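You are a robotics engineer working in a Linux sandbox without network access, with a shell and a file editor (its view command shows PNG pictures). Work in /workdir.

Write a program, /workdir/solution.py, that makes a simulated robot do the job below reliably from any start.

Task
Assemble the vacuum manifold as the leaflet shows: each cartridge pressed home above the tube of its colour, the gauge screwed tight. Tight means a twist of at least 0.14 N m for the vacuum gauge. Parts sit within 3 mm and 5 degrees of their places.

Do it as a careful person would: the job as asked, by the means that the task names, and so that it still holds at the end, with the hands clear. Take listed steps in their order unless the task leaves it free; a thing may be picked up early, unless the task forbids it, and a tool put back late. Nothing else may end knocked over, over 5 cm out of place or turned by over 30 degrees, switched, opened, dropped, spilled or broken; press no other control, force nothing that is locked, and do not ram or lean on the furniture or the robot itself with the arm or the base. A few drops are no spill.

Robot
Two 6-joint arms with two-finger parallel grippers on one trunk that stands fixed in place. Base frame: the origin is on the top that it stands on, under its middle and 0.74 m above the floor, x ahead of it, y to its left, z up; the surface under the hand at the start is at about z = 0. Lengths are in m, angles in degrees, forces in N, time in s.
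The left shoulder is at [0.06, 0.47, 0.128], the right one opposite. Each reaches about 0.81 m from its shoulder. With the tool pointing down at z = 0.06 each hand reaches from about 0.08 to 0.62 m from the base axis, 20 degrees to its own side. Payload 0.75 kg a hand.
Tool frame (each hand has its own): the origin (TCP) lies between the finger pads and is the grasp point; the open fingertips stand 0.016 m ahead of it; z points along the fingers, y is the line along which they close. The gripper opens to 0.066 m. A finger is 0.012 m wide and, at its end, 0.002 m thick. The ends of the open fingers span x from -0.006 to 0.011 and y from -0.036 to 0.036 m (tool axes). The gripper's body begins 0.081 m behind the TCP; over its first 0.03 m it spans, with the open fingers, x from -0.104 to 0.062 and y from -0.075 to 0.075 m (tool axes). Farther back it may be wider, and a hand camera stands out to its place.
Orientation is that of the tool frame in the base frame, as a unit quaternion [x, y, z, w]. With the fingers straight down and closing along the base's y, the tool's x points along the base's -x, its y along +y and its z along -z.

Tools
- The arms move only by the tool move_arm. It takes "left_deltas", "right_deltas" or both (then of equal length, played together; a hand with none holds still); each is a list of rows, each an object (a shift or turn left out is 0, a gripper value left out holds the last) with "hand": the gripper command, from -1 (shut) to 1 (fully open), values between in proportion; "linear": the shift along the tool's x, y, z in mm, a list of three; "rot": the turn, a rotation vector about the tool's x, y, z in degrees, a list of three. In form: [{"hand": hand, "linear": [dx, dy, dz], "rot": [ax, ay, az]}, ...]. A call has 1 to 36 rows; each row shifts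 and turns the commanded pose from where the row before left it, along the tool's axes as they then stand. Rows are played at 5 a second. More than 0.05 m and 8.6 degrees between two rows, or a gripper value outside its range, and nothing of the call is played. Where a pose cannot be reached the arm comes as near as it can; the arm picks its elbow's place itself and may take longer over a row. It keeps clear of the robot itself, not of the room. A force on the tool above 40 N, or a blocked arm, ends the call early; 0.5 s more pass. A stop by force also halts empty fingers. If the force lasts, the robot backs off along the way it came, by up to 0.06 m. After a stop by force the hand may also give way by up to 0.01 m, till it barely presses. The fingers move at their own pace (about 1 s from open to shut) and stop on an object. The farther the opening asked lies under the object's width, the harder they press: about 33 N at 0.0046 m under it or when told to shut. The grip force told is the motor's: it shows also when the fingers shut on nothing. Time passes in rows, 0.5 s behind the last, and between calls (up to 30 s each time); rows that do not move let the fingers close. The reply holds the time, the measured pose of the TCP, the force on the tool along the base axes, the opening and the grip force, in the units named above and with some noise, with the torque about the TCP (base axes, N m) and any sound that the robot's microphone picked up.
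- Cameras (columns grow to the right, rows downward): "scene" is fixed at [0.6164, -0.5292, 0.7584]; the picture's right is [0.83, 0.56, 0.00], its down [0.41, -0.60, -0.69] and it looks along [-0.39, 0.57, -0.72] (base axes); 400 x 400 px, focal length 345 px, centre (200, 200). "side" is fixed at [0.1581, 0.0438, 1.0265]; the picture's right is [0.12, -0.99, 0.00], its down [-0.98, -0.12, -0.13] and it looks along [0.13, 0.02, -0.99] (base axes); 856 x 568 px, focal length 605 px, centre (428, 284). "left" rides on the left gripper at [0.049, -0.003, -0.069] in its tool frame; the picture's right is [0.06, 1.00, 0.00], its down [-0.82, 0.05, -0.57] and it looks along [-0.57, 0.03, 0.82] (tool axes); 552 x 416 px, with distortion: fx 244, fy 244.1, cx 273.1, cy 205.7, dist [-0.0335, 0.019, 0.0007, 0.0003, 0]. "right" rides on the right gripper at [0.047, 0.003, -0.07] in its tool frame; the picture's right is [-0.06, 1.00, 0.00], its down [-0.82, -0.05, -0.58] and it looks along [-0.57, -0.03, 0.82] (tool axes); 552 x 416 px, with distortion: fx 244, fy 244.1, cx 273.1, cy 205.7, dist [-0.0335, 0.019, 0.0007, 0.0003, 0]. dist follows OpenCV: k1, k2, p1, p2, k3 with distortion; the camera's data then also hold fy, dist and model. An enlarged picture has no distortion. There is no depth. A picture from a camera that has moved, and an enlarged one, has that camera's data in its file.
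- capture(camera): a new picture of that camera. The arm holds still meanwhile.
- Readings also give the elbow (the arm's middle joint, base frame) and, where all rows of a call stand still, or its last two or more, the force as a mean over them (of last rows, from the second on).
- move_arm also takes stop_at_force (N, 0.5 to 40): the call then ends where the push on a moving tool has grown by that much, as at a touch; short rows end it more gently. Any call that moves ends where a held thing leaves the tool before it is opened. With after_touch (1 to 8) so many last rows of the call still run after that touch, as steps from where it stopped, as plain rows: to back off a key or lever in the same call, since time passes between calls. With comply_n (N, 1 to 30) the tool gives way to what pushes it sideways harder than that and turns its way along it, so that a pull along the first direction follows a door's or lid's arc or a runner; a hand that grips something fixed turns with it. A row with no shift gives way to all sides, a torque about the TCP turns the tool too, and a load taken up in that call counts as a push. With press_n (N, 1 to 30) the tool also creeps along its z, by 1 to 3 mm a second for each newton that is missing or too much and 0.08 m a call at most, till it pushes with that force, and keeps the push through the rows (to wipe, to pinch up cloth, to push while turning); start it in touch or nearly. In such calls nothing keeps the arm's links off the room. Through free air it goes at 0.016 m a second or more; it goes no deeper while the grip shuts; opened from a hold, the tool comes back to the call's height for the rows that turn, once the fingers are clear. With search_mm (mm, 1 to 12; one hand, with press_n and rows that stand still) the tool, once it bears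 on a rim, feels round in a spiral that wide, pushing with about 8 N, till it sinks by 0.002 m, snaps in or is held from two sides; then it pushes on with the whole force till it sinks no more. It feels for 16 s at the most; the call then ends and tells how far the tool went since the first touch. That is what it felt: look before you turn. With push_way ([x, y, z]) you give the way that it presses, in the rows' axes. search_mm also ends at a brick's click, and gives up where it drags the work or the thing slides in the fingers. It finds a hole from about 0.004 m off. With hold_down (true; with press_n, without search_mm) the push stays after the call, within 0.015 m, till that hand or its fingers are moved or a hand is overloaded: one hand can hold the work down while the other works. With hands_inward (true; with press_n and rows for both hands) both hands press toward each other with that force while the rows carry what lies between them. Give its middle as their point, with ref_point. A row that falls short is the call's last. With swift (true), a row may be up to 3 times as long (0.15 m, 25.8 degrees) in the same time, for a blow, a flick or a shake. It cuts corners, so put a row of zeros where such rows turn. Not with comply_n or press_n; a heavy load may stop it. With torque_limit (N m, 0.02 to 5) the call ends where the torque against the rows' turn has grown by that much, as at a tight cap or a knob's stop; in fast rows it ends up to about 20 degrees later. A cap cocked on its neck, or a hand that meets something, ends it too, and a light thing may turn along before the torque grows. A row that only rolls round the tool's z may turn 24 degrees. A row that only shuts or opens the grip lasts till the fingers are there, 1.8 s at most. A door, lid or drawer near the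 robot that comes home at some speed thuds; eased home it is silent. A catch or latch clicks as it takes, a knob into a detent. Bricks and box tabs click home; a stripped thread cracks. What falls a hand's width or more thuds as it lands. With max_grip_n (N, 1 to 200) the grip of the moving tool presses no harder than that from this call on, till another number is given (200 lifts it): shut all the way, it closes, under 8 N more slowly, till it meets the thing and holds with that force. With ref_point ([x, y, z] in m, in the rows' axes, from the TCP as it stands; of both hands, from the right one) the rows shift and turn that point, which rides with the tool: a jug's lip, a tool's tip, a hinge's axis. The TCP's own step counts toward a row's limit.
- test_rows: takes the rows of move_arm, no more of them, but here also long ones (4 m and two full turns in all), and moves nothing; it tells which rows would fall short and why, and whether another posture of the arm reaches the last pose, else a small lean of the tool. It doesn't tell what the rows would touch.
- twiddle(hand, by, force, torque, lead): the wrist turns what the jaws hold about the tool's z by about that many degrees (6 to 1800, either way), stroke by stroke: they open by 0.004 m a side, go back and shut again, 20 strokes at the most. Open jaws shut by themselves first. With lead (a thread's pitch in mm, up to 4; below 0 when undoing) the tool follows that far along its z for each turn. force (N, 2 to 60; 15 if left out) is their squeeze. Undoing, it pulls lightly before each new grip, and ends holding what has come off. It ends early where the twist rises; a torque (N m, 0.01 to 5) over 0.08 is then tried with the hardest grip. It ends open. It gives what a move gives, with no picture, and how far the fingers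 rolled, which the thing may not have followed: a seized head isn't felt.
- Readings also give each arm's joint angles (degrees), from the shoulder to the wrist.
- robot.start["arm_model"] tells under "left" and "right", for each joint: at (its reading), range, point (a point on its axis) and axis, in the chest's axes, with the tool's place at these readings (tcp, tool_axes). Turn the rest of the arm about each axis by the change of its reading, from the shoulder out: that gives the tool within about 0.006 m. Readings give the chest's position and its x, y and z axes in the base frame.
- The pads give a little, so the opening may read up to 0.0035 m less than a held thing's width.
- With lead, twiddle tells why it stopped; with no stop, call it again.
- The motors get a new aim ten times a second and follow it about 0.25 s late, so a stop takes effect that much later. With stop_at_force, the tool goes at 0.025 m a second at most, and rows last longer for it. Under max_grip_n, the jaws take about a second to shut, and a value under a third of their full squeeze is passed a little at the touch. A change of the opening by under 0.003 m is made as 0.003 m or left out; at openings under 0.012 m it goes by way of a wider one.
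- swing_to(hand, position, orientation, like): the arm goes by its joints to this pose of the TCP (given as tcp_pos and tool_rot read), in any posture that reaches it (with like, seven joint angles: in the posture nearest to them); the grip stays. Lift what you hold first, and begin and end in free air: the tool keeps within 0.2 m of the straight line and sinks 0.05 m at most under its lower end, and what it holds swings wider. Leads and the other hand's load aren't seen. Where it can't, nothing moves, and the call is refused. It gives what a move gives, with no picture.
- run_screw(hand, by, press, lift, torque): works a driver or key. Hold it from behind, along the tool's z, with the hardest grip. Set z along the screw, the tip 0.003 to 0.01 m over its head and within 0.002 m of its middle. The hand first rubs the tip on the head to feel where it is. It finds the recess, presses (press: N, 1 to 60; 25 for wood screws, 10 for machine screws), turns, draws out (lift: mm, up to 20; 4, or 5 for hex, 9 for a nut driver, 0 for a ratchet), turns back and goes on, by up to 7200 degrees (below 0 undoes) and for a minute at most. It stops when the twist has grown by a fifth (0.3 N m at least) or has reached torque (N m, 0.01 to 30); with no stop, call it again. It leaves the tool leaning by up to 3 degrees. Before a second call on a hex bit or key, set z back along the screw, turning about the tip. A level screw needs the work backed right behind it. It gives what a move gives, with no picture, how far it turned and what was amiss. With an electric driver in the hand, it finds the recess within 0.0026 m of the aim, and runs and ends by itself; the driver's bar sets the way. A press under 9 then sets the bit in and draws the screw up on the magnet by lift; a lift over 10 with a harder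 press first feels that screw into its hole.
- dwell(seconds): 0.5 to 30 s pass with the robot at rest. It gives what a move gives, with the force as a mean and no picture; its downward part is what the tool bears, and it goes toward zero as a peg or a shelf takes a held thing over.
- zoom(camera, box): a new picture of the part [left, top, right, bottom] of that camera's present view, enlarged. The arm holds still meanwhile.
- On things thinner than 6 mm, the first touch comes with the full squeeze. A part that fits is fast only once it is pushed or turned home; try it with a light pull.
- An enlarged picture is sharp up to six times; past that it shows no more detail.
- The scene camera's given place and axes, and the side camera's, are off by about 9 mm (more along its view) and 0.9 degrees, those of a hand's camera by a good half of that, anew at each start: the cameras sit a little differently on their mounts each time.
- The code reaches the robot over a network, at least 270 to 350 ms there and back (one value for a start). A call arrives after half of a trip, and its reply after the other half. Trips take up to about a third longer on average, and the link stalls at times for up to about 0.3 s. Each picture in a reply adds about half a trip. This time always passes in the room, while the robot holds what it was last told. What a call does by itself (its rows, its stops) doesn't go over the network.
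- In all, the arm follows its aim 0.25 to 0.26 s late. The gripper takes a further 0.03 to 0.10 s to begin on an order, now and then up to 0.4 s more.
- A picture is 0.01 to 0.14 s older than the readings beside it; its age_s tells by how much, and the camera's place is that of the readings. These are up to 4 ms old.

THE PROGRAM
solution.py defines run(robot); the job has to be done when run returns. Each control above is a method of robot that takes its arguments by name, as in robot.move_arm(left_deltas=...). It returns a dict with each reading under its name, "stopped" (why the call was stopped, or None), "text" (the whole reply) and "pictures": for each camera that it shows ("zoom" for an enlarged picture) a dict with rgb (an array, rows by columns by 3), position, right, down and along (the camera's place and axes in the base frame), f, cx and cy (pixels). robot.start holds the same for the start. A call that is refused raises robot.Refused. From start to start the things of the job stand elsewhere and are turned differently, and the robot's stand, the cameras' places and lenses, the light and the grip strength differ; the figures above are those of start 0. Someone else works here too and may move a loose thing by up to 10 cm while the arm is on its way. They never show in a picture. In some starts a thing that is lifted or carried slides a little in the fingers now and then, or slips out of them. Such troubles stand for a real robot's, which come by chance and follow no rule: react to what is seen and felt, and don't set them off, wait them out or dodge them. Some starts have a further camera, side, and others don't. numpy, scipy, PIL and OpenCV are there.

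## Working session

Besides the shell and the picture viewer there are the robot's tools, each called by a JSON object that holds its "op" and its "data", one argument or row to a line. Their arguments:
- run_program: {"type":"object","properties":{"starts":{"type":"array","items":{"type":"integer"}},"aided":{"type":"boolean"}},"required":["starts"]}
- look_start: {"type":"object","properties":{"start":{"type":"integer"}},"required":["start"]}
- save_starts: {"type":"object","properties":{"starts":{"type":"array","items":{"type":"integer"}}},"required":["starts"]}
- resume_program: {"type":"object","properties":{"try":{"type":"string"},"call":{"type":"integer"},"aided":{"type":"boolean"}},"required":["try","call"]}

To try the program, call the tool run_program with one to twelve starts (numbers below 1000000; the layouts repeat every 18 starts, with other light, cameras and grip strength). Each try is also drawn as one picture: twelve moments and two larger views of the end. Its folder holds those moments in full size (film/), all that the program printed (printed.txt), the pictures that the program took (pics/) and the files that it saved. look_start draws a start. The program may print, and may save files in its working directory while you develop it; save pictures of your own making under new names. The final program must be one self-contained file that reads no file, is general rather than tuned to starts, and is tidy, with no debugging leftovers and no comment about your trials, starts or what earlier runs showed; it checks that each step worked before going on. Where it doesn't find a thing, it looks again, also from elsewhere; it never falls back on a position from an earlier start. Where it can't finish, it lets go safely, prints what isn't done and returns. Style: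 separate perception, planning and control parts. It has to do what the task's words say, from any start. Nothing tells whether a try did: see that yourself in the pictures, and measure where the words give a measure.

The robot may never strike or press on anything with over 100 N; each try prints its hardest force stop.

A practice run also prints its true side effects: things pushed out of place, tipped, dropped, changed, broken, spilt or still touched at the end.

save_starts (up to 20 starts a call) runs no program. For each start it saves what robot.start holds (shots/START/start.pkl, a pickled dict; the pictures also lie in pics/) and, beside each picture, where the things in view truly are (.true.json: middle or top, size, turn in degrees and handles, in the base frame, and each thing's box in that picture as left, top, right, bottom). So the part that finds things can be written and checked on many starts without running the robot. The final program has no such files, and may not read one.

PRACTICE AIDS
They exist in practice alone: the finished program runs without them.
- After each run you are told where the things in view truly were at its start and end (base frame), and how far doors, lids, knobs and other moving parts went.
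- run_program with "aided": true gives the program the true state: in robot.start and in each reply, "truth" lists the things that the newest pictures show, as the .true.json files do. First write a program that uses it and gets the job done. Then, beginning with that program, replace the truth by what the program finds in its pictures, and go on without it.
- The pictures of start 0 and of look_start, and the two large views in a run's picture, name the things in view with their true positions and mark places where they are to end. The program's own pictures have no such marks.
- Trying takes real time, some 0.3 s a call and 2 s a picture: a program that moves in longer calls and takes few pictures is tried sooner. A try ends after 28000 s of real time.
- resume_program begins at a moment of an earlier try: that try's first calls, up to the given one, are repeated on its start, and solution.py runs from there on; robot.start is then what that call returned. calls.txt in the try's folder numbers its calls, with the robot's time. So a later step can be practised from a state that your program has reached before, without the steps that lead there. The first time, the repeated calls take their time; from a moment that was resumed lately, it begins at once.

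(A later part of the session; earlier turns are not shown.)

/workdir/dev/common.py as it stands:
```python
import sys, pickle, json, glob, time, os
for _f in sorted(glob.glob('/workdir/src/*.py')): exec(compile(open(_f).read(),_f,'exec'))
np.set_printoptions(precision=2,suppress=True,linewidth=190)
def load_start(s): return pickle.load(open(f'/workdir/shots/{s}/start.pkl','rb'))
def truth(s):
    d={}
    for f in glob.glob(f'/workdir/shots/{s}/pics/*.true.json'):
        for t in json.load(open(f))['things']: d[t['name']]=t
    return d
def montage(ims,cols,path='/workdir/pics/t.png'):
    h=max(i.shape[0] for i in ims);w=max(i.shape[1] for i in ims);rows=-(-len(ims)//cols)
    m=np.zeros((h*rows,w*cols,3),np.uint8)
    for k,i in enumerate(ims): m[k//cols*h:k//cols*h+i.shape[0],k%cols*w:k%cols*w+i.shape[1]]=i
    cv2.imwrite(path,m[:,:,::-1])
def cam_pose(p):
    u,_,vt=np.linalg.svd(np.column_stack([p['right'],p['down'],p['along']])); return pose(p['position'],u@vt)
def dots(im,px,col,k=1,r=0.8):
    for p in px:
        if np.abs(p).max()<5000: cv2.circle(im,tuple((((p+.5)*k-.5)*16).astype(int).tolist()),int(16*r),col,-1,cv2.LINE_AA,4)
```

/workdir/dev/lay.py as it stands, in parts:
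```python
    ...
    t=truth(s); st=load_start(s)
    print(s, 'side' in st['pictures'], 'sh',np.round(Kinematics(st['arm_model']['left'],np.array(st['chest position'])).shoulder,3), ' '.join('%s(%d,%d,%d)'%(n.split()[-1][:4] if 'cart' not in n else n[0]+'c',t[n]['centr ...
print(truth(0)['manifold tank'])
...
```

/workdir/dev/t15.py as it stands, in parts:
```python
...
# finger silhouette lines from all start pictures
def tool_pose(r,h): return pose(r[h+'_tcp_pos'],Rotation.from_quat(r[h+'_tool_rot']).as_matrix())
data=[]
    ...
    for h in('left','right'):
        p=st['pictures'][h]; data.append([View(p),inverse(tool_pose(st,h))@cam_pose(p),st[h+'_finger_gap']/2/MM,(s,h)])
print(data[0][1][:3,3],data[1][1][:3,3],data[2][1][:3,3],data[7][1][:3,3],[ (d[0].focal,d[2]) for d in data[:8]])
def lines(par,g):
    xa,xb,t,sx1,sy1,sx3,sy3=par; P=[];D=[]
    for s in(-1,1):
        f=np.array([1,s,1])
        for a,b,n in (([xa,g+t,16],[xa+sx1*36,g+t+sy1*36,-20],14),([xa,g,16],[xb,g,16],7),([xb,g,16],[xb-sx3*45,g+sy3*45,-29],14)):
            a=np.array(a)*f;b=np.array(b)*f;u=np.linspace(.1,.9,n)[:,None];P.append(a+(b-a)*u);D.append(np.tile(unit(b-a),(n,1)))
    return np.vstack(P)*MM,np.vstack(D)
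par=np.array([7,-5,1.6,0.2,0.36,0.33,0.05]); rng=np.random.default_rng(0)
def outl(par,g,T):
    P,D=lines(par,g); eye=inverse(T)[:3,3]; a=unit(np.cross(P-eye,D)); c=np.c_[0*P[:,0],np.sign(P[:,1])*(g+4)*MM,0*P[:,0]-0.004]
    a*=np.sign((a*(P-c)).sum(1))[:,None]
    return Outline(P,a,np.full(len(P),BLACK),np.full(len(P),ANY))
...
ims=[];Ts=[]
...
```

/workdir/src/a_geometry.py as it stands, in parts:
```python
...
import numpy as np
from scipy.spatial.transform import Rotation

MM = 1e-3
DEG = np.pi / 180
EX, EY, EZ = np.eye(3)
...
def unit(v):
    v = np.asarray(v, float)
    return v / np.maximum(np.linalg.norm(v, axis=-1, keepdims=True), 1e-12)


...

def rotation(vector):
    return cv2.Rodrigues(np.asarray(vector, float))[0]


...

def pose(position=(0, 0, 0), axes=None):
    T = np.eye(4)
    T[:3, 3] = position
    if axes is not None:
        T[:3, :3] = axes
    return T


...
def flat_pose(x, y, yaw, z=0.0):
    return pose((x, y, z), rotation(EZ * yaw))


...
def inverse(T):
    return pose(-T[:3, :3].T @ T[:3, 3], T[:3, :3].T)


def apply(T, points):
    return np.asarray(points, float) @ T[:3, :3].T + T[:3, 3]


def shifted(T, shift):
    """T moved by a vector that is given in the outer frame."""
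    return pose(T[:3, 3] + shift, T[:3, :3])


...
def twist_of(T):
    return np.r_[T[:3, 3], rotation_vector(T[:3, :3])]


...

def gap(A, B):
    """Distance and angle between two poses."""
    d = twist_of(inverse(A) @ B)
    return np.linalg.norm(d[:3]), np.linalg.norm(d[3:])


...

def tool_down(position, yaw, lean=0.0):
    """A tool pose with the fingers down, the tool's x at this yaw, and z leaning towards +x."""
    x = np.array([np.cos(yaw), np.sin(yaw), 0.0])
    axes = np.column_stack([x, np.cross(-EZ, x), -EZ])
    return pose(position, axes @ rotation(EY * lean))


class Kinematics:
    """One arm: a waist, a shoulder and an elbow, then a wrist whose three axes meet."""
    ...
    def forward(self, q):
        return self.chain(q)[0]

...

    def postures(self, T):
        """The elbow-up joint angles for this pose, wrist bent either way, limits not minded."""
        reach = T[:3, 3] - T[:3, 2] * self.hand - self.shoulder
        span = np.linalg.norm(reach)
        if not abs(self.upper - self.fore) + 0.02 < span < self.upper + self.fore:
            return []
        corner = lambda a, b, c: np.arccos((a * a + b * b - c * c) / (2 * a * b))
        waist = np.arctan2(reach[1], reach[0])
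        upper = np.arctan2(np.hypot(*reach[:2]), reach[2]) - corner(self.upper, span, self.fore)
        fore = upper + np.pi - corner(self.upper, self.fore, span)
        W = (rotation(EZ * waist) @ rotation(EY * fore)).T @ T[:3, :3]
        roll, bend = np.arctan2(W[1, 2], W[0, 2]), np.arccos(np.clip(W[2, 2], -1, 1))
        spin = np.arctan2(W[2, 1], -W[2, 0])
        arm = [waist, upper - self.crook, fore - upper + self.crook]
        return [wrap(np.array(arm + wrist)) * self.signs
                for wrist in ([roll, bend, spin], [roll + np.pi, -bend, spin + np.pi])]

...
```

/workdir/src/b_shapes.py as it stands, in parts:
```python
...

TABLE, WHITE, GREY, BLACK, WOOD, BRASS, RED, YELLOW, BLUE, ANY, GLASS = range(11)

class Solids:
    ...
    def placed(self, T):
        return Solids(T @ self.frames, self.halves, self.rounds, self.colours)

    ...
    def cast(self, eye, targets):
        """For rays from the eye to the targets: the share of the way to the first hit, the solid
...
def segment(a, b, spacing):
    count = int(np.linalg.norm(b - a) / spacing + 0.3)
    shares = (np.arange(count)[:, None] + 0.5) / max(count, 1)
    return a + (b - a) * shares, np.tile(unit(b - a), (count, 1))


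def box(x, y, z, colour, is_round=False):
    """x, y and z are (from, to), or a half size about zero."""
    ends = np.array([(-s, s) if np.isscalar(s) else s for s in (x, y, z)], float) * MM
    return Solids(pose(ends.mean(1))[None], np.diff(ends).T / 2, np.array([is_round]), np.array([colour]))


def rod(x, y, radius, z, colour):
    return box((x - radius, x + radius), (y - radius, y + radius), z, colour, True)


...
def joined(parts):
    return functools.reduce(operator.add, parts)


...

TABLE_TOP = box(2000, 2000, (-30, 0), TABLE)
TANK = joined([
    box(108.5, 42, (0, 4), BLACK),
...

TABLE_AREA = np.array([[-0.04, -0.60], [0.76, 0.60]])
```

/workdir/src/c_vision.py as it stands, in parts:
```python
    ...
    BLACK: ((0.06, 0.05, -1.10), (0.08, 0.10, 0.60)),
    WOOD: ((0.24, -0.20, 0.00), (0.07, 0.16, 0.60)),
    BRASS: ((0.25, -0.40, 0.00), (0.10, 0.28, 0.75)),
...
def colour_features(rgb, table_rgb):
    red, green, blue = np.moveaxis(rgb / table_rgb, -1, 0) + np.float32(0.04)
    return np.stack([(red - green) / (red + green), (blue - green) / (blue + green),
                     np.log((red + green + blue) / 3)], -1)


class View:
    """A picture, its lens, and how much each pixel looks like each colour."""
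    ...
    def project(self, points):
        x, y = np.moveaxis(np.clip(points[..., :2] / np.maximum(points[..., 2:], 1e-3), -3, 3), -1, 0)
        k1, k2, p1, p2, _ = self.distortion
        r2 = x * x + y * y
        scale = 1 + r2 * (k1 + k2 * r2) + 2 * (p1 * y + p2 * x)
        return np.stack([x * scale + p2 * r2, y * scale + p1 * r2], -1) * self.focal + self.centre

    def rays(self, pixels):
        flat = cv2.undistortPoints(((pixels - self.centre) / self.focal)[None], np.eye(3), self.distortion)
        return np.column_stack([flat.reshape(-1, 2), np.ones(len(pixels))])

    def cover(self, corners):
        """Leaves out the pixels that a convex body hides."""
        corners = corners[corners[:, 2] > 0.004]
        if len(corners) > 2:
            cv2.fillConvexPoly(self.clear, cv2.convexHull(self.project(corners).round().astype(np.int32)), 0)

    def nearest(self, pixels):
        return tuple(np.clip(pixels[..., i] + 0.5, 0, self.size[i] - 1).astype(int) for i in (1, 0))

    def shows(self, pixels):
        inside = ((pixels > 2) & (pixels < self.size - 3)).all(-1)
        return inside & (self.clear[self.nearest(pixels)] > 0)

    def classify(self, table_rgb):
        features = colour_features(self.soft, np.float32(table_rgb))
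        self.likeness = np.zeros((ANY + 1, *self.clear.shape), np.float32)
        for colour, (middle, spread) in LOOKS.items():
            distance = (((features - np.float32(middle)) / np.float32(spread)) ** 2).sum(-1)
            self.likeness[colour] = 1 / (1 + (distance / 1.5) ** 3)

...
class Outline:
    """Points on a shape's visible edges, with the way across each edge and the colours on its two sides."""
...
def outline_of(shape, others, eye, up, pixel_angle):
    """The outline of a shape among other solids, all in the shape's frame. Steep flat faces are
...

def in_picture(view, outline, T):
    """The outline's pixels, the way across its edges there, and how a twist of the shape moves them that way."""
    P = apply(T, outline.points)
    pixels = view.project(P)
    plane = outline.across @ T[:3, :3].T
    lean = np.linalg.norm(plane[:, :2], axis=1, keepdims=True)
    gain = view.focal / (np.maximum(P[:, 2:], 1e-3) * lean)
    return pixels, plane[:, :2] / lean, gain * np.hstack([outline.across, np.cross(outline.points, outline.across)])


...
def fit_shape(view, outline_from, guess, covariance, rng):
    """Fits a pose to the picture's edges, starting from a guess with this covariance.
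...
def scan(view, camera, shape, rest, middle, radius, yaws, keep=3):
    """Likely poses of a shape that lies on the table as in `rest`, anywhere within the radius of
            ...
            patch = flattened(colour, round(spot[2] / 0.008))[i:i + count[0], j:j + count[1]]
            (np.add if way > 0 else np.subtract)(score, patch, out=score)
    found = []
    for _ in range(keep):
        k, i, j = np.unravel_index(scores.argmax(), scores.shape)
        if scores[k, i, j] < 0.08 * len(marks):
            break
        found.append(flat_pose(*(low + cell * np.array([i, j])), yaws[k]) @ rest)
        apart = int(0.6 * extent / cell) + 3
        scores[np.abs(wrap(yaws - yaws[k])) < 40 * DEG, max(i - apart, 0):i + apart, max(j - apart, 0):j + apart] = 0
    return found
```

View /workdir/pics/t.png

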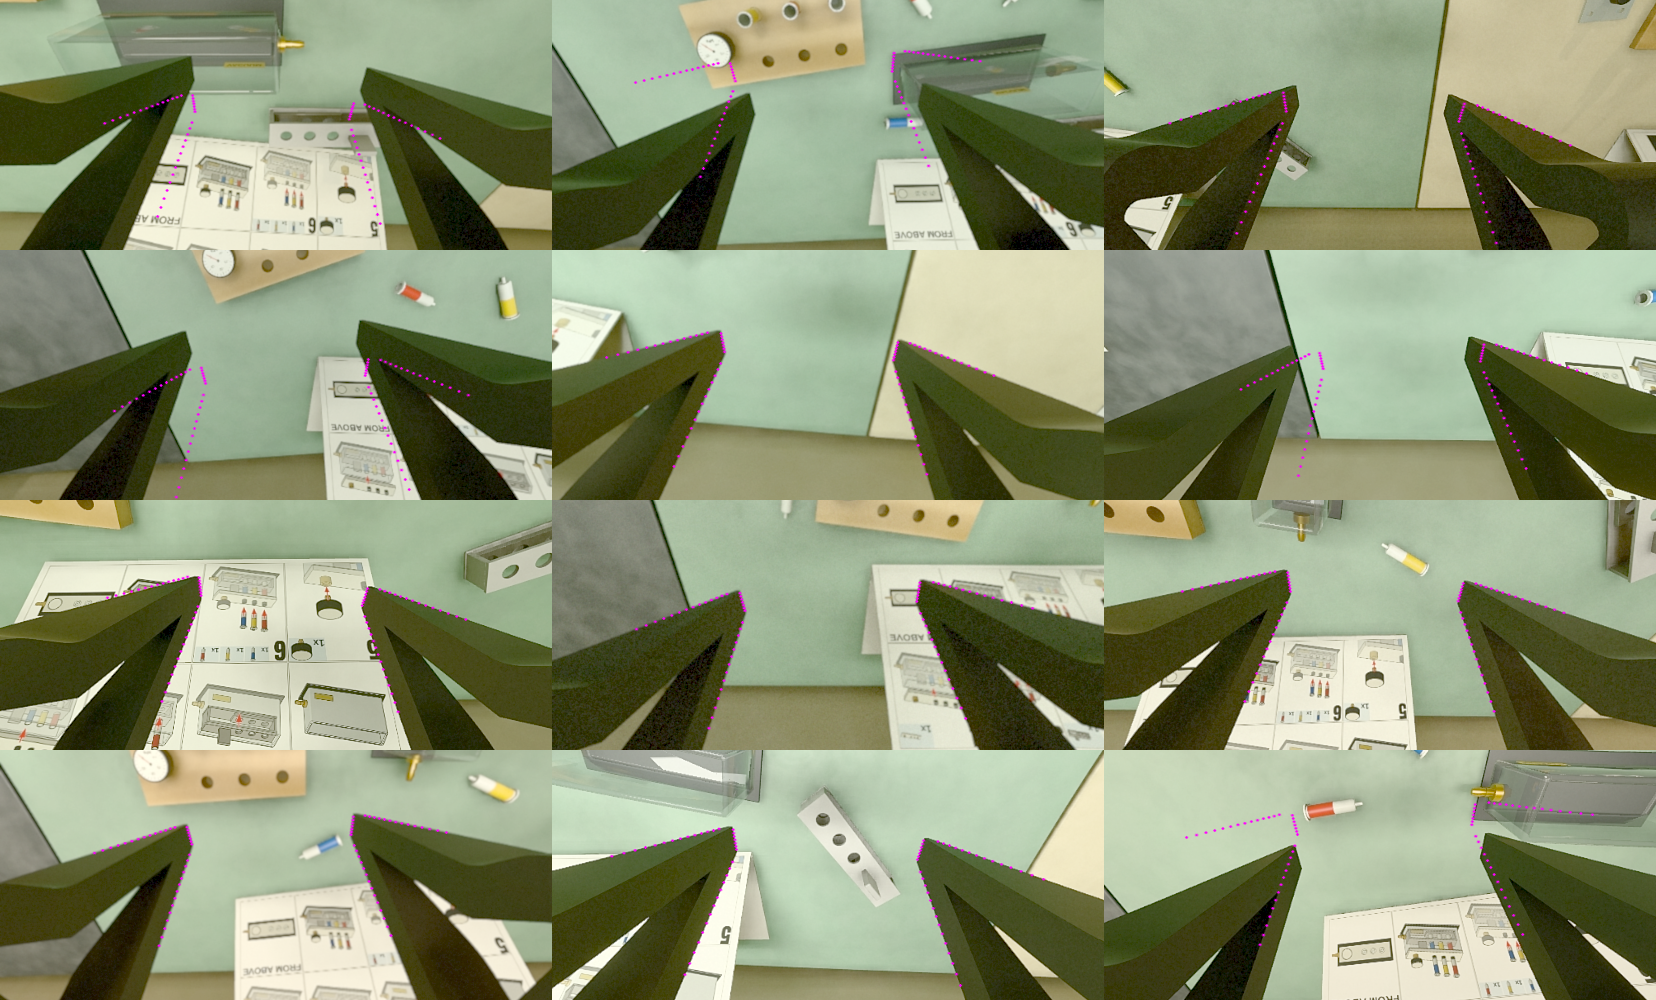

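```bash
cd /workdir/dev; sed -i 's/LOOKS\[BLACK\]=.*/LOOKS[BLACK]=((0.0,-0.2,-2.0),(0.5,0.8,1.0))/' t15.py; cat >> t15.py <<'E'
F=[]
for (v,M,g,tag),T in zip(data,Ts):
    o=outl(par,g,T);px,ac,_=in_picture(v,o,T);f=colour_features(v.soft,np.median(v.soft[:130].reshape(-1,3),0));F.append(f[v.nearest(px-4*ac)])
print(np.percentile(np.vstack(F),[2,10,50,90,98],axis=0))
pickle.dump((par,D),open('finger.pkl','wb'))
E
time python3 t15.py
```

```text
[ 0.05 -0.   -0.07] [ 0.05  0.   -0.07] [ 0.05 -0.   -0.07] [ 0.05  0.   -0.07] [(244.0, 33.0), (244.0, 33.0), (244.0, 32.95), (244.0, 32.95), (244.0, 32.95), (244.0, 32.95), (244.0, 33.050000000000004), (244.0, 33.050000000000004)]
[9.291, -2.004, 1.791, 0.208, 0.415, 0.349, 0.091] 0.10347789851850381 [-0.11 -1.98  2.76  0.02 -0.04 -0.02] [2.72 3.19 5.72 0.31 0.28 0.31]
[8.198, -1.41, 2.159, 0.203, 0.434, 0.375, 0.105] 0.09154337526626759 [-0.08 -0.36  0.48  0.01 -0.04 -0.02] [2.92 3.34 6.09 0.32 0.28 0.27]
[8.245, -1.457, 1.719, 0.203, 0.433, 0.367, 0.101] 0.08877687100714259 [-0.09 -0.29  0.44 -0.01 -0.04 -0.01] [2.92 3.31 6.08 0.31 0.28 0.28]
[8.227, -1.454, 1.803, 0.202, 0.436, 0.368, 0.102] 0.08669640973036244 [-0.1  -0.3   0.44 -0.02 -0.03 -0.01] [2.91 3.34 6.08 0.31 0.28 0.28]
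[[-2.4   6.61  1.78 -0.21  0.34 -0.34]
 [-3.4  -3.12 -0.34 -0.24 -0.08  0.08]]
[ 7.26  4.63 13.73  1.7   4.93  6.01  3.49  3.87  2.72  6.52 10.59  9.97  5.18  7.37  6.01  9.01  9.78  5.56  9.05  3.76  8.66  7.56 13.65 12.34 12.43  6.14  7.28  3.68  6.14  6.05  2.97
  6.55  3.4   8.37  6.32  5.93]
[[-0.18 -0.61 -2.36]
 [-0.11 -0.55 -2.15]
 [ 0.   -0.46 -1.83]
 [ 0.13 -0.32 -1.37]
 [ 0.18 -0.24 -1.1 ]]
real	0m13.359s
user	0m12.994s
sys	0m0.560s
```

View /workdir/pics/t.png

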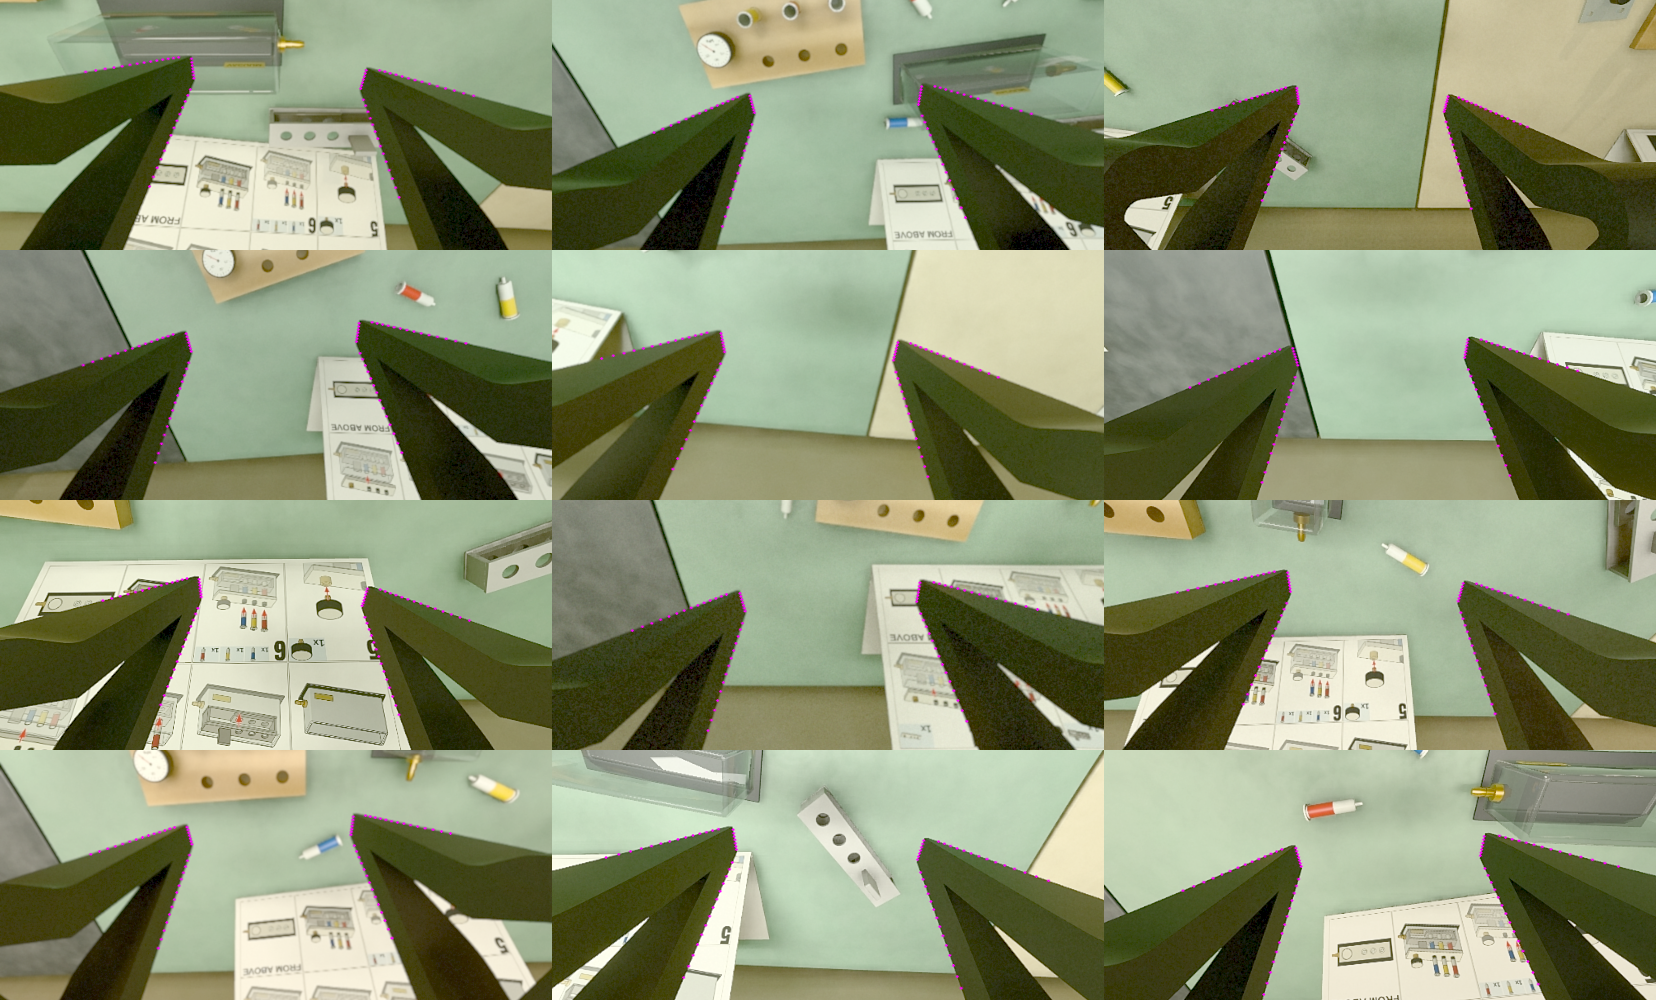

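```bash
cd /workdir/dev; sed -i 's/xa,xb,t,sx1,sy1,sx3,sy3=par;/xa,xb,t,sx1,sy1,sx3,sy3=par; sy3=0.052; sy1=0.385;/' t15.py; sed -i 's/^par=np.array(\[7,-5,1.6,0.2,0.36,0.33,0.05\])/par=np.array([8.2,-1.5,1.8,0.2,0.385,0.33,0.05])/' t15.py; cat >> t15.py <<'E'
d=pickle.load(open('../runs/005_start0/calib.pkl','rb')); ims=[]
for k,g in((1,33),(2,0)):
    v=View(d['grip'][k][3]); im=cv2.resize((np.sqrt(v.rgb/255)*255).astype(np.uint8),None,fx=2,fy=2,interpolation=cv2.INTER_CUBIC);dots(im,v.project(apply(Ts[1],lines(par,g)[0])),(255,0,255),2,1.2);ims.append(im[250:,200:900])
montage(ims,2)
E
python3 t15.py | tail -12
```

```text
[8.526, -1.439, 0.812, 0.218, 0.385, 0.273, 0.05] 0.09622992846975774 [-0.08 -0.27  0.41 -0.01 -0.04 -0.01] [2.59 3.15 5.98 0.33 0.33 0.29]
[8.505, -1.436, 0.895, 0.218, 0.385, 0.273, 0.05] 0.09681811290087976 [-0.07 -0.27  0.41 -0.01 -0.05 -0.01] [2.58 3.16 5.98 0.34 0.33 0.29]
[8.513, -1.451, 0.829, 0.218, 0.385, 0.273, 0.05] 0.10005408993542614 [-0.07 -0.27  0.42 -0.01 -0.05 -0.01] [2.58 3.16 5.98 0.34 0.33 0.29]
[[-1.69  6.18  1.64 -0.44 -0.02 -0.46]
 [-3.28 -2.8  -0.27 -0.08 -0.14  0.05]]
[ 6.62  4.32 13.47  1.68  4.67  5.68  2.9   3.85  2.54  6.29 10.46  9.78  5.1   7.19  5.8   8.72  9.39  5.59  8.77  3.7   8.48  6.78 13.45 11.51 12.34  5.86  6.41  3.58  5.8   5.76  2.95
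  6.28  3.19  7.85  6.16  5.42]
[[-0.18 -0.61 -2.34]
 [-0.12 -0.55 -2.15]
 [-0.   -0.46 -1.83]
 [ 0.13 -0.33 -1.38]
 [ 0.18 -0.23 -1.09]]
```

View /workdir/pics/t.png

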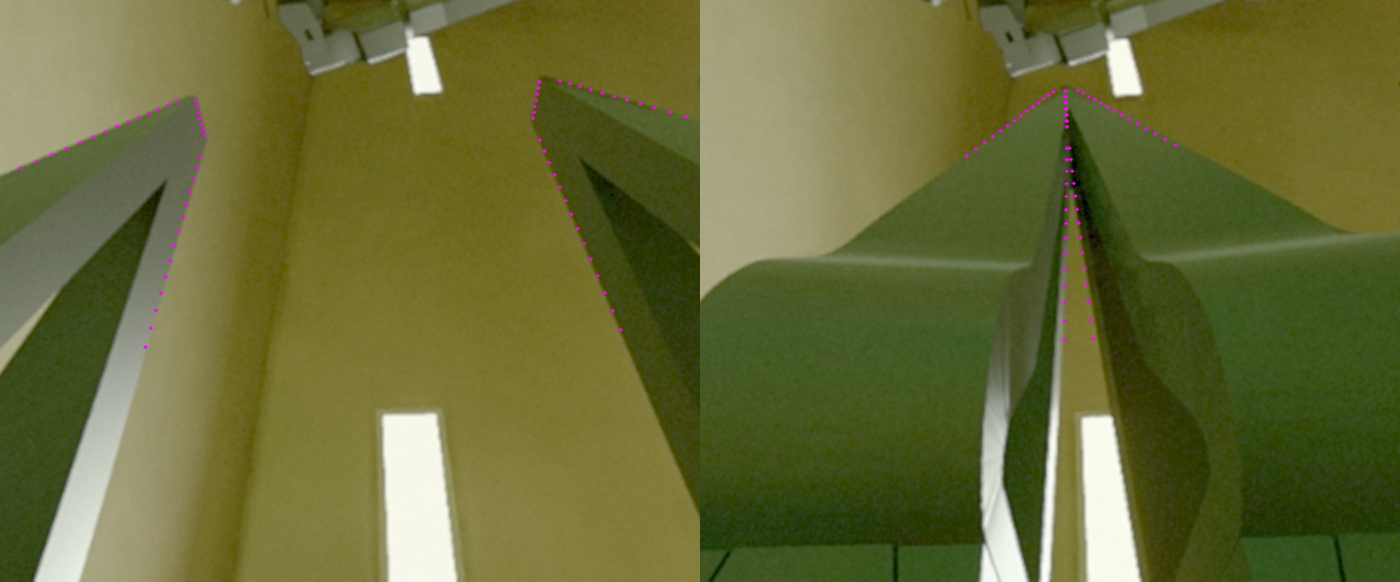

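```bash
cd /workdir; python3 - <<'E'
s=open('src/a_geometry.py').read()
s=s.replace("from scipy.spatial.transform","from scipy.linalg import cho_factor, cho_solve\nfrom scipy.spatial.transform",1)
s=s.replace('''def rotation(vector):''','''def crossing(v):
    """The matrix that takes the cross product with v."""
    return np.array([[0, -v[2], v[1]], [v[2], 0, -v[0]], [-v[1], v[0], 0]])


def rotation(vector):''')
s=s.replace('''def tool_down(position, yaw, lean=0.0):
    """A tool pose with the fingers down, the tool's x at this yaw, and z leaning towards +x."""
    x = np.array([np.cos(yaw), np.sin(yaw), 0.0])
    axes = np.column_stack([x, np.cross(-EZ, x), -EZ])
    return pose(position, axes @ rotation(EY * lean))
''','''def tool_down(position, yaw, lean=0.0):
    """A tool pose with the fingers down and the tool's x at this yaw. A lean lowers the camera's side."""
    return pose(position, rotation(EZ * yaw) @ np.diag([1, -1, -1]) @ rotation(-EY * lean))
''')
i=s.index("    def postures"); 
s=s[:i]+'''    def gravity(self, q):
        """The torque that the arm's own weight puts on each joint, in N m."""
        T, axes, points = self.chain(q)
        masses = ((points[1:3].mean(0), 0.8, 2), (points[2:4].mean(0), 0.7, 3), (apply(T, (-0.01, 0, -0.12)), 0.8, 6))
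        levers = axes[:, 0] * -points[:, 1] + axes[:, 1] * points[:, 0]
        return sum(-9.81 * mass * (axes[:, 0] * c[1] - axes[:, 1] * c[0] + levers) * (np.arange(6) < borne_by)
                   for c, mass, borne_by in masses)

    def solve(self, T):
        """The joint angles for this pose with the elbow up and the wrist bent forwards, or None."""
        reach = T[:3, 3] - T[:3, 2] * self.hand - self.shoulder
        span = np.linalg.norm(reach)
        if not abs(self.upper - self.fore) + 0.02 < span < self.upper + self.fore:
            return None
        corner = lambda a, b, c: np.arccos((a * a + b * b - c * c) / (2 * a * b))
        waist = np.arctan2(reach[1], reach[0])
        upper = np.arctan2(np.hypot(*reach[:2]), reach[2]) - corner(self.upper, span, self.fore)
        fore = upper + np.pi - corner(self.upper, self.fore, span)
        W = (rotation(EZ * waist) @ rotation(EY * fore)).T @ T[:3, :3]
        wrist = np.arctan2(W[1, 2], W[0, 2]), np.arccos(min(W[2, 2], 1)), np.arctan2(W[2, 1], -W[2, 0])
        return np.array([waist, upper - self.crook, fore - upper + self.crook, *wrist]) * self.signs

    def room(self, q):
        """How far the joints are from the nearest end of their range."""
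        return min((q - self.limits[:, 0]).min(), (self.limits[:, 1] - q).min())
'''
s=s.replace("def gap(A, B):","def apart(A, B):")
open('src/a_geometry.py','w').write(s)
s=open('src/b_shapes.py').read()
s=s.replace("TABLE, WHITE, GREY, BLACK, WOOD, BRASS, RED, YELLOW, BLUE, ANY, GLASS = range(11)","TABLE, WHITE, GREY, BLACK, DARK, WOOD, BRASS, RED, YELLOW, BLUE, ANY, GLASS = range(12)")
s=s.replace('''

TABLE_AREA = np.array([[-0.04, -0.60], [0.76, 0.60]])
''','')
s=s.replace('''TABLE_TOP = box(''','''TABLE_AREA = np.array([[-0.04, -0.60], [0.76, 0.60]])
TABLE_TOP = box(''')
s=s.replace('''TANK = joined([''','''POLE = rod(0, 0, 55, (0, 40), DARK) + rod(0, 0, 22, (40, 1000), DARK)
TANK = joined([''')
s+='''

# The hand in its tool frame. A finger tapers to its tip; the pad's middle lies a little off the TCP.

PAD_X, TIP_Z, FULL_GAP = 3.4 * MM, 16 * MM, 66 * MM


def finger_section(back, gap):
    """A finger's extent in x and y, and its z, this far behind the tip."""
    return ((-1.45 * MM - 0.273 * back, 8.5 * MM + 0.218 * back),
            (gap / 2 + 0.052 * back, gap / 2 + 0.85 * MM + 0.385 * back), TIP_Z - back)


def finger_hulls(gap, margin):
    """The corners of convex bodies that hold the fingers."""
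    grow = np.array([-margin, margin])
    blade = [(x, y, z + margin) for xs, ys, z in (finger_section(back, gap) for back in (0, 0.06))
             for x in xs + grow for y in ys + grow]
    root = box((-24, 32), (gap / MM / 2 + 2, gap / MM / 2 + 30), (-64, -42), DARK).corners()
    return [np.array(body) * [1, side, 1] for body in (blade, root) for side in (1, -1)]


def spheres(points, radius):
    return np.column_stack([points, np.full(len(points), radius)])


def row_of_spheres(a, b, radius, count):
    return spheres(np.linspace(a, b, count), radius)


HAND_BODY = MM * np.vstack([
    row_of_spheres((-10, -66, -90), (-10, 66, -90), 22, 7), row_of_spheres((20, -66, -90), (20, 66, -90), 22, 7),
    row_of_spheres((53, 0, -83), (30, 0, -100), 22, 2), row_of_spheres((0, 0, -125), (0, 0, -165), 48, 2),
    row_of_spheres((-88, -10, -116), (-88, 10, -116), 40, 2), row_of_spheres((-50, 0, -125), (-50, 0, -125), 30, 1)])


@functools.lru_cache(64)
def hand_spheres(gap):
    """Spheres (x, y, z, radius) that stand for the hand: bare points on the blades, then its body."""
    blade = [(x, y, z, 0) for back in np.array([0, 5, 10, 16, 22, 28, 35, 42, 50]) * MM
             for xs, ys, z in [finger_section(back, gap)] for x in np.linspace(*xs, 3) for y in ys]
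    root = row_of_spheres((-14 * MM, gap / 2 + 0.016, -0.054), (20 * MM, gap / 2 + 0.016, -0.054), 0.018, 3)
    finger = np.vstack([blade, root])
    return np.vstack([finger, finger * [1, -1, 1, 1], HAND_BODY])


def arm_spheres(joints):
    """Spheres that stand for an arm's foot and links, given a point on each joint."""
    shoulder, elbow, wrist = joints[1:4]
    return np.vstack([spheres([shoulder - 0.05 * EZ], 0.1), row_of_spheres(shoulder, elbow, 0.045, 6),
                      row_of_spheres(elbow, wrist, 0.045, 7)])


def placed_spheres(T, balls):
    return np.column_stack([apply(T, balls[:, :3]), balls[:, 3]])
'''
open('src/b_shapes.py','w').write(s)
s=open('src/c_vision.py').read()
s=s.replace('''    WOOD: ((''','''    DARK: ((0.0, -0.20, -2.00), (0.50, 0.80, 1.00)),
    WOOD: ((''')
s=s.replace('''    def nearest(self''','''    def cover_spheres(self, balls):
        balls = balls[balls[:, 2] > 2 * balls[:, 3]]
        for (_, _, depth, radius), pixel in zip(balls, self.project(balls[:, :3])):
            cv2.circle(self.clear, pixel.astype(int).tolist(), int(self.focal * radius / depth) + 1, 0, -1)

    def nearest(self''')
s=s.replace('''def in_picture(view''','''def finger_outline(gap, eye):
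    """The three edges that frame each fingertip, as the hand's own camera sees them."""
    def corner(back, i, j):
        xs, ys, z = finger_section(back * MM, gap)
        return np.array([xs[i], ys[j], z])

    pieces = [segment(corner(*a), corner(*b), spacing * MM) for a, b, spacing in (
        ((3, 1, 1), (33, 1, 1), 2.3), ((0, 1, 0), (0, 0, 0), 1.4), ((4, 0, 0), (40, 0, 0), 2.7))]
    sides = np.array([[1, 1, 1], [1, -1, 1]])
    points, tangents = (np.vstack([piece[k] * side for side in sides for piece in pieces]) for k in (0, 1))
    core = np.column_stack([0 * points[:, 0], np.sign(points[:, 1]) * (gap / 2 + 4 * MM), 0 * points[:, 0]])
    across = unit(np.cross(points - eye, tangents))
    across *= np.sign((across * (points - core)).sum(1, keepdims=True))
    return Outline(points, across, np.full(len(points), DARK), np.full(len(points), ANY))


def in_picture(view''')
s=s.replace("        apart = int(0.6 * extent / cell) + 3\n","        near = int(0.6 * extent / cell) + 3\n").replace("max(i - apart, 0):i + apart, max(j - apart, 0):j + apart]","max(i - near, 0):i + near, max(j - near, 0):j + near]")
open('src/c_vision.py','w').write(s)
E
cat > src/d_world.py <<'E'


# =============================================================================
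# Perception, part 2: one estimate of the arms' errors and of all things' places
#
# Whatever is seen hangs on a chain of links from the table, and so does each camera. The
# links' unknowns are fitted to all sightings at once, so every picture also calibrates its arm.
# =============================================================================

def spread_of(shift, angle):
    """Six spreads from a shift in mm and an angle in degrees, each one number or three."""
    return np.r_[np.broadcast_to(shift, 3) * MM, np.broadcast_to(angle, 3) * DEG]


class Unknown:
    """Numbers that are fitted to the pictures, each expected near zero within its spread."""

    def __init__(self, spread):
        self.spread = np.asarray(spread, float)
        self.value = np.zeros(len(self.spread))


class Placement(Unknown):
    """A pose in a parent's frame that may be off along the parent's axes and about a pivot."""

    def __init__(self, T, spread, pivot=None):
        super().__init__(spread)
        self.T, self.pivot = T, T[:3, 3] if pivot is None else pivot

    def local(self):
        R = rotation(self.value[3:])
        return pose(self.pivot + self.value[:3] + R @ (self.T[:3, 3] - self.pivot), R @ self.T[:3, :3])

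    def extend(self, parent, slopes):
        slopes[self] = slope = np.zeros((6, 6))
        slope[:3, :3] = slope[3:, 3:] = parent[:3, :3]
        slope[:3, 3:] = crossing(apply(parent, self.pivot + self.value[:3])) @ parent[:3, :3]
        return parent @ self.local()


class Posture:
    """A hand's arm at one reading of its joints."""

    def __init__(self, hand, reading):
        self.hand, self.reading, self.terms = hand, reading, hand.error_terms(reading)

    def joints(self):
        return self.reading + self.terms @ self.hand.errors.value

    def extend(self, parent, slopes):
        T, axes, points = self.hand.kinematics.chain(self.joints())
        slopes[self.hand.errors] = np.hstack([np.cross(points, axes), axes]).T @ self.terms
        return T


def follow(chain):
    """The pose at a chain's end, and how each unknown moves it (as a twist about the origin)."""
    T, slopes = np.eye(4), {}
    for link in chain:
        T = link.extend(T, slopes)
    return T, slopes


def relate(viewer, target):
    """A target's pose in a viewer's frame, and how each unknown twists it in its own frame."""
    (A, viewer_slopes), (B, slopes) = viewer, target
    into = np.kron(np.eye(2), B[:3, :3].T)
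    into[:3, 3:] = -B[:3, :3].T @ crossing(B[:3, 3])
    return inverse(A) @ B, {unknown: into @ (slopes.get(unknown, 0) - viewer_slopes.get(unknown, 0))
                            for unknown in {**slopes, **viewer_slopes}}


class Hand:
    """What is known of one arm and its hand: the joints' errors, the camera's mount, the present state."""

    def __init__(self, name, start):
        self.name = name
        self.kinematics = Kinematics(start["arm_model"][name], np.array(start["chest position"]))
        self.errors = Unknown(np.array([2, 0.8, 0.8, 3, 2, 2.5, 0.06, 0.06, 0.4, 0.4]) * DEG)
        self.mount = Placement(inverse(tool_pose(start, name)) @ camera_pose(start["pictures"][name]),
                               spread_of(5, 0.4))
        self.fingers = Placement(np.eye(4), spread_of(0.7, 0.2))
        self.lens = View(start["pictures"][name])
        self.table_rgb = None
        self.gap = start[name + "_finger_gap"]
        self.posture = Posture(self, self.kinematics.solve(tool_pose(start, name)))
        self.wobble = Placement(np.eye(4), WOBBLE)

    def error_terms(self, reading):
        """How the errors turn the joints: an offset for each, and some give under the arm's weight."""
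        return np.hstack([np.eye(6), np.diag(self.kinematics.gravity(reading))[:, 1:5]])

    def reading_for(self, joints):
        return joints - self.error_terms(joints) @ self.errors.value

    def chain(self):
        return self.posture, self.wobble

    def joints(self):
        return self.posture.joints()

    def pose(self):
        return self.kinematics.forward(self.joints())

    def spheres(self):
        T, _, joints = self.kinematics.chain(self.joints())
        return np.vstack([arm_spheres(joints), placed_spheres(T, hand_spheres(self.gap))])


WOBBLE = spread_of(0.6, 0.15)


def tool_pose(reply, name):
    return pose(reply[name + "_tcp_pos"], Rotation.from_quat(reply[name + "_tool_rot"]).as_matrix())


def camera_pose(picture):
    axes = np.column_stack([picture["right"], picture["down"], picture["along"]])
    return pose(picture["position"], Rotation.from_matrix(axes).as_matrix())


class Thing:
    """A thing of the job. Its parent is the table (None), another thing or a hand."""

    def __init__(self, name, shape, rests=(np.eye(4),), is_round=False):
        self.name, self.shape, self.rests, self.is_round = name, shape, rests, is_round
        self.parent = self.placement = None

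    def known(self):
        return self.placement is not None and (not isinstance(self.parent, Thing) or self.parent.known())

    def chain(self):
        return (*(self.parent.chain() if self.parent else ()), self.placement)

    def pose(self):
        return (self.parent.pose() if self.parent else np.eye(4)) @ self.placement.local()

    def solids(self):
        return self.shape.placed(self.pose())

    def rides_on(self, other):
        return self is other or isinstance(self.parent, Thing) and self.parent.rides_on(other)

    def put(self, parent, local, spread, pivot=None):
        self.parent, self.placement = parent, Placement(local, spread, pivot)


class Sighting:
    """A fit between two chains. No fit is trusted beyond what the shapes' sizes are good for."""

    def __init__(self, camera, target, fit):
        self.camera, self.target, self.T = camera, target, fit.T
        soften = np.linalg.inv(np.eye(6) + fit.information * spread_of(0.15, 0.1) ** 2)
        self.information = soften @ fit.information
        self.middle = np.linalg.solve(self.information + np.diag(spread_of(50, 50) ** -2), soften @ fit.pull)

    def miss(self, T):
        return twist_of(inverse(self.T) @ T) - self.middle


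class World:
    def __init__(self, hands, things):
        self.hands, self.things = hands, things
        self.sightings, self.columns, self.factor = [], {}, None

    def solids(self, *left_out):
        """The table and all on it, but for these things, what rides on them and what is held."""
        return joined([TABLE_TOP, POLE] + [
            thing.solids() for thing in self.things
            if thing.known() and thing.parent not in self.hands and not any(map(thing.rides_on, left_out))])

    def held_by(self, hand):
        return next((thing for thing in self.things if thing.parent is hand), None)

    def expect(self, camera, target):
        """The pose of one chain's end as seen from another's, and its covariance."""
        T, slopes = relate(follow(camera), follow(target))
        covariance = np.diag(spread_of(0.05, 0.02) ** 2)
        fitted = np.zeros((6, len(self.factor[0]) if self.factor else 0))
        for unknown, slope in slopes.items():
            slope = slope * unknown.spread
            if unknown in self.columns:
                fitted[:, self.columns[unknown]] = slope
            else:
                covariance += slope @ slope.T
        return T, covariance + (fitted @ cho_solve(self.factor, fitted.T) if self.factor else 0)

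    def surprise(self, sighting):
        """How many spreads a sighting lies from what was expected."""
        T, covariance = self.expect(sighting.camera, sighting.target)
        miss, information = sighting.miss(T), sighting.information
        return np.sqrt(abs(miss @ np.linalg.solve(np.eye(6) + information @ covariance, information @ miss)))

    def add(self, sighting):
        self.sightings.append(sighting)
        size = sum(len(unknown.value) for unknown in self.columns)
        for unknown in {**follow(sighting.camera)[1], **follow(sighting.target)[1]}:
            if unknown not in self.columns:
                self.columns[unknown] = np.arange(size, size + len(unknown.value))
                size += len(unknown.value)
        for attempt in range(5):
            if self.improve(size, trusted=sighting if attempt == 0 else None) < 1 * DEG:
                break

    def improve(self, size, trusted):
        """One Gauss-Newton step, in units of the spreads; sightings that disagree lose weight."""
        normal = np.eye(size)
        pull = -np.concatenate([unknown.value / unknown.spread for unknown in self.columns])
        ends = functools.cache(follow)
        for sighting in self.sightings:
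            T, slopes = relate(ends(sighting.camera), ends(sighting.target))
            slope = np.hstack([slope * unknown.spread for unknown, slope in slopes.items()])
            columns = np.concatenate([self.columns[unknown] for unknown in slopes])
            miss = sighting.miss(T)
            weight = 1 if sighting is trusted else 1 / (1 + miss @ sighting.information @ miss / 16)
            weighted = weight * slope.T @ sighting.information
            normal[np.ix_(columns, columns)] += weighted @ slope
            pull[columns] -= weighted @ miss
        self.factor = cho_factor(normal, check_finite=False)
        change, largest = cho_solve(self.factor, pull), 0
        for unknown, columns in self.columns.items():
            unknown.value = unknown.value + change[columns] * unknown.spread
            largest = max(largest, np.abs(change[columns] * unknown.spread).max())
        return largest
E
cat > src/e_eyes.py <<'E'


# =============================================================================
# Perception, part 3: taking pictures and finding the things in them
# =============================================================================

class Shot:
    """A hand camera's picture with the chain that the camera hung on."""

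    def __init__(self, hand, view):
        self.hand, self.view, self.camera = hand, view, (*hand.chain(), hand.mount)
        self.seen = set()

    def pose(self):
        return follow(self.camera)[0]


class Eyes:
    GOOD_FIT = 0.5

    def __init__(self, robot, world):
        self.robot, self.world, self.rng = robot, world, np.random.default_rng(0)

    def shoot(self, hand, close_on=()):
        """Takes a picture, enlarged around the given things where that pays."""
        window = self.window(hand, close_on) if close_on else None
        if window:
            picture = self.robot.zoom(camera=hand.name, box=window)["pictures"]["zoom"]
        else:
            picture = self.robot.capture(camera=hand.name)["pictures"][hand.name]
        hand.posture = Posture(hand, hand.kinematics.solve(camera_pose(picture) @ inverse(hand.mount.T)))
        hand.wobble = Placement(np.eye(4), WOBBLE)
        shot = Shot(hand, View(picture))
        self.balance(shot)
        if not window and hand.gap > 0.05 and not self.world.held_by(hand):
            self.see_fingers(shot)
        self.cover_robot(shot.view, hand, shot.pose())
        return shot

    def window(self, hand, things):
        camera = inverse(hand.pose() @ hand.mount.local())
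        corners = apply(camera, np.vstack([thing.solids().corners() for thing in things]))
        pixels, size = hand.lens.project(corners), hand.lens.size
        low, high = np.clip(pixels.min(0) - 15, 0, size), np.clip(pixels.max(0) + 15, 0, size)
        finest = hand.lens.focal * 0.25 * MM / np.median(np.linalg.norm(corners, axis=1))
        half = max(*((high - low) / size), finest, 1 / 6) * size / 2
        middle = np.clip((low + high) / 2, half, size - half)
        return np.r_[middle - half, middle + half].astype(int).tolist() if half[0] < 0.4 * size[0] else None

    def balance(self, shot):
        """Judges all colours against the table's, taken from the greenest pixels where it should show."""
        view, camera, hand = shot.view, shot.pose(), shot.hand
        pixels = (np.mgrid[0.02:1:0.03, 0.02:1:0.03].reshape(2, -1).T * view.size)
        targets = apply(camera, view.rays(pixels))
        reach, index, _ = self.world.solids().cast(camera[:3, 3], targets)
        spots = (camera[:3, 3] + (targets - camera[:3, 3]) * np.minimum(reach, 9)[:, None])[:, :2]
        rgb = view.soft[view.nearest(pixels)] + 1
        rgb = rgb[(index == 0) & ((spots > TABLE_AREA[0]) & (spots < TABLE_AREA[1])).all(1)
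                  & (rgb[:, 1] > 0.4 * np.percentile(rgb[:, 1], 80))]
        if len(rgb) > 30 or hand.table_rgb is None:
            greenness = rgb[:, 1] / rgb[:, 0]
            table = np.median(rgb[greenness >= np.percentile(greenness, 70)], 0)
            for _ in range(3):
                alike = (np.abs(colour_features(rgb, table)) < (0.05, 0.08, 0.6)).all(1)
                table = np.median(rgb[alike], 0) if alike.any() else table
            hand.table_rgb = table
        view.classify(hand.table_rgb)

    def cover_robot(self, view, hand, camera):
        for hull in finger_hulls(hand.gap, 1.2 * MM):
            view.cover(apply(inverse(hand.mount.local()), hull))
        for other in self.world.hands:
            if other is not hand:
                view.cover_spheres(placed_spheres(inverse(camera), other.spheres()))

    def see_fingers(self, shot):
        """The open fingertips show how the camera sits on the hand."""
        chain = (*shot.camera[:2], shot.hand.fingers)
        if sum(sighting.target[-1] is chain[-1] for sighting in self.world.sightings) < 3:
            guess, covariance = self.world.expect(shot.camera, chain)
            fit = fit_shape(shot.view, lambda T: finger_outline(shot.hand.gap, inverse(T)[:3, 3]),
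                            guess, covariance, self.rng)
            if fit and fit.quality > 0.7:
                self.world.add(Sighting(shot.camera, chain, fit))

    def outliner(self, view, thing, at):
        """A function that gives the thing's outline for a pose in the camera, were the thing at `at`."""
        here = thing.pose() if thing.known() else None
        others = [self.world.solids(thing).placed(inverse(at))]
        for other in self.world.things:
            if other is not thing and other.known():
                if other.rides_on(thing):
                    others.append(other.solids().placed(inverse(here)))
                elif other.parent in self.world.hands:
                    others.append(other.solids().placed(inverse(at)))
        return lambda T: outline_of(thing.shape, joined(others), inverse(T)[:3, 3], at[2, :3], 1 / view.focal)

    def track(self, shot, thing):
        """Fits a known thing near where it is expected. True if it is there."""
        if thing not in shot.seen and thing.known():
            guess, covariance = self.world.expect(shot.camera, thing.chain())
            if self.share_in_view(shot, thing, guess) == 0:
                return False
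            doubt = np.sqrt(np.trace(covariance[:3, :3]))
            if doubt > 0.012 and thing.parent is None:
                yaws = np.arange(-15, 16, 3) * DEG
                fits = self.fits_on_table(shot, thing, thing.pose(), 0.015 + 2 * doubt, yaws, keep=1)
            else:
                fits = [fit_shape(shot.view, self.outliner(shot.view, thing, thing.pose()),
                                  guess, covariance, self.rng)]
            for fit in fits:
                if fit and fit.quality > self.GOOD_FIT:
                    sighting = Sighting(shot.camera, thing.chain(), fit)
                    if self.world.surprise(sighting) < 6:
                        self.world.add(sighting)
                        shot.seen.add(thing)
        return thing in shot.seen

    def share_in_view(self, shot, thing, T):
        corners = apply(T, thing.shape[thing.shape.colours != GLASS].corners())
        return (shot.view.shows(shot.view.project(corners)) & (corners[:, 2] > 0.01)).mean()

    def fits_on_table(self, shot, thing, rest, radius, yaws, keep):
        """Fits from the best places of a scan, the best first."""
        camera, fits = shot.pose(), []
        middle = rest[:2, 3]
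        for place in scan(shot.view, camera, thing.shape, shifted(rest, -np.r_[middle, 0]), middle, radius, yaws, keep):
            guess, covariance = self.world.expect(shot.camera, (Placement(place, FREE_ON_TABLE),))
            sight, up = unit(inverse(guess)[:3, 3]), place[2, :3]
            pinned = np.zeros((6, 6))
            pinned[:3, :3] = (np.eye(3) - np.outer(sight, sight)) / (3 * MM) ** 2
            pinned[3:, 3:] = np.outer(up, up) / (4 * DEG) ** 2
            fits.append(fit_shape(shot.view, self.outliner(shot.view, thing, place), guess,
                                  np.linalg.inv(np.linalg.inv(covariance) + pinned), self.rng))
        return sorted(filter(None, fits), key=lambda fit: -fit.quality)

    def discover(self, shot, thing):
        """Searches the whole table for a thing. True if it is found whole and beyond doubt."""
        middle = np.r_[TABLE_AREA.mean(0), 0]
        yaws = np.arange(0, 360, 10 if thing.is_round else 5) * DEG
        for rest in thing.rests:
            fits = self.fits_on_table(shot, thing, shifted(rest, middle), 1.0, yaws, keep=3)
            if not fits or fits[0].quality < self.GOOD_FIT or self.share_in_view(shot, thing, fits[0].T) < 0.8:
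                continue
            rivals = [fit for fit in fits if apart(fit.T, fits[0].T)[0] > 0.015 or
                      not thing.is_round and apart(fit.T, fits[0].T)[1] > 20 * DEG]
            if not rivals or rivals[0].quality < fits[0].quality - 0.04:
                thing.put(None, settled(shot.pose() @ fits[0].T, rest), FREE_ON_TABLE)
                self.world.add(Sighting(shot.camera, thing.chain(), fits[0]))
                shot.seen.add(thing)
                return True
        return False


FREE_ON_TABLE = spread_of((100, 100, 0.3), (0.15, 0.15, 30))


def settled(T, rest):
    """The pose nearest to T in which a thing rests on the table in the given way."""
    D = T @ inverse(rest)
    return flat_pose(*D[:2, 3], np.arctan2(D[1, 0] - D[0, 1], D[0, 0] + D[1, 1])) @ rest
E
```

```text
(no output)
```

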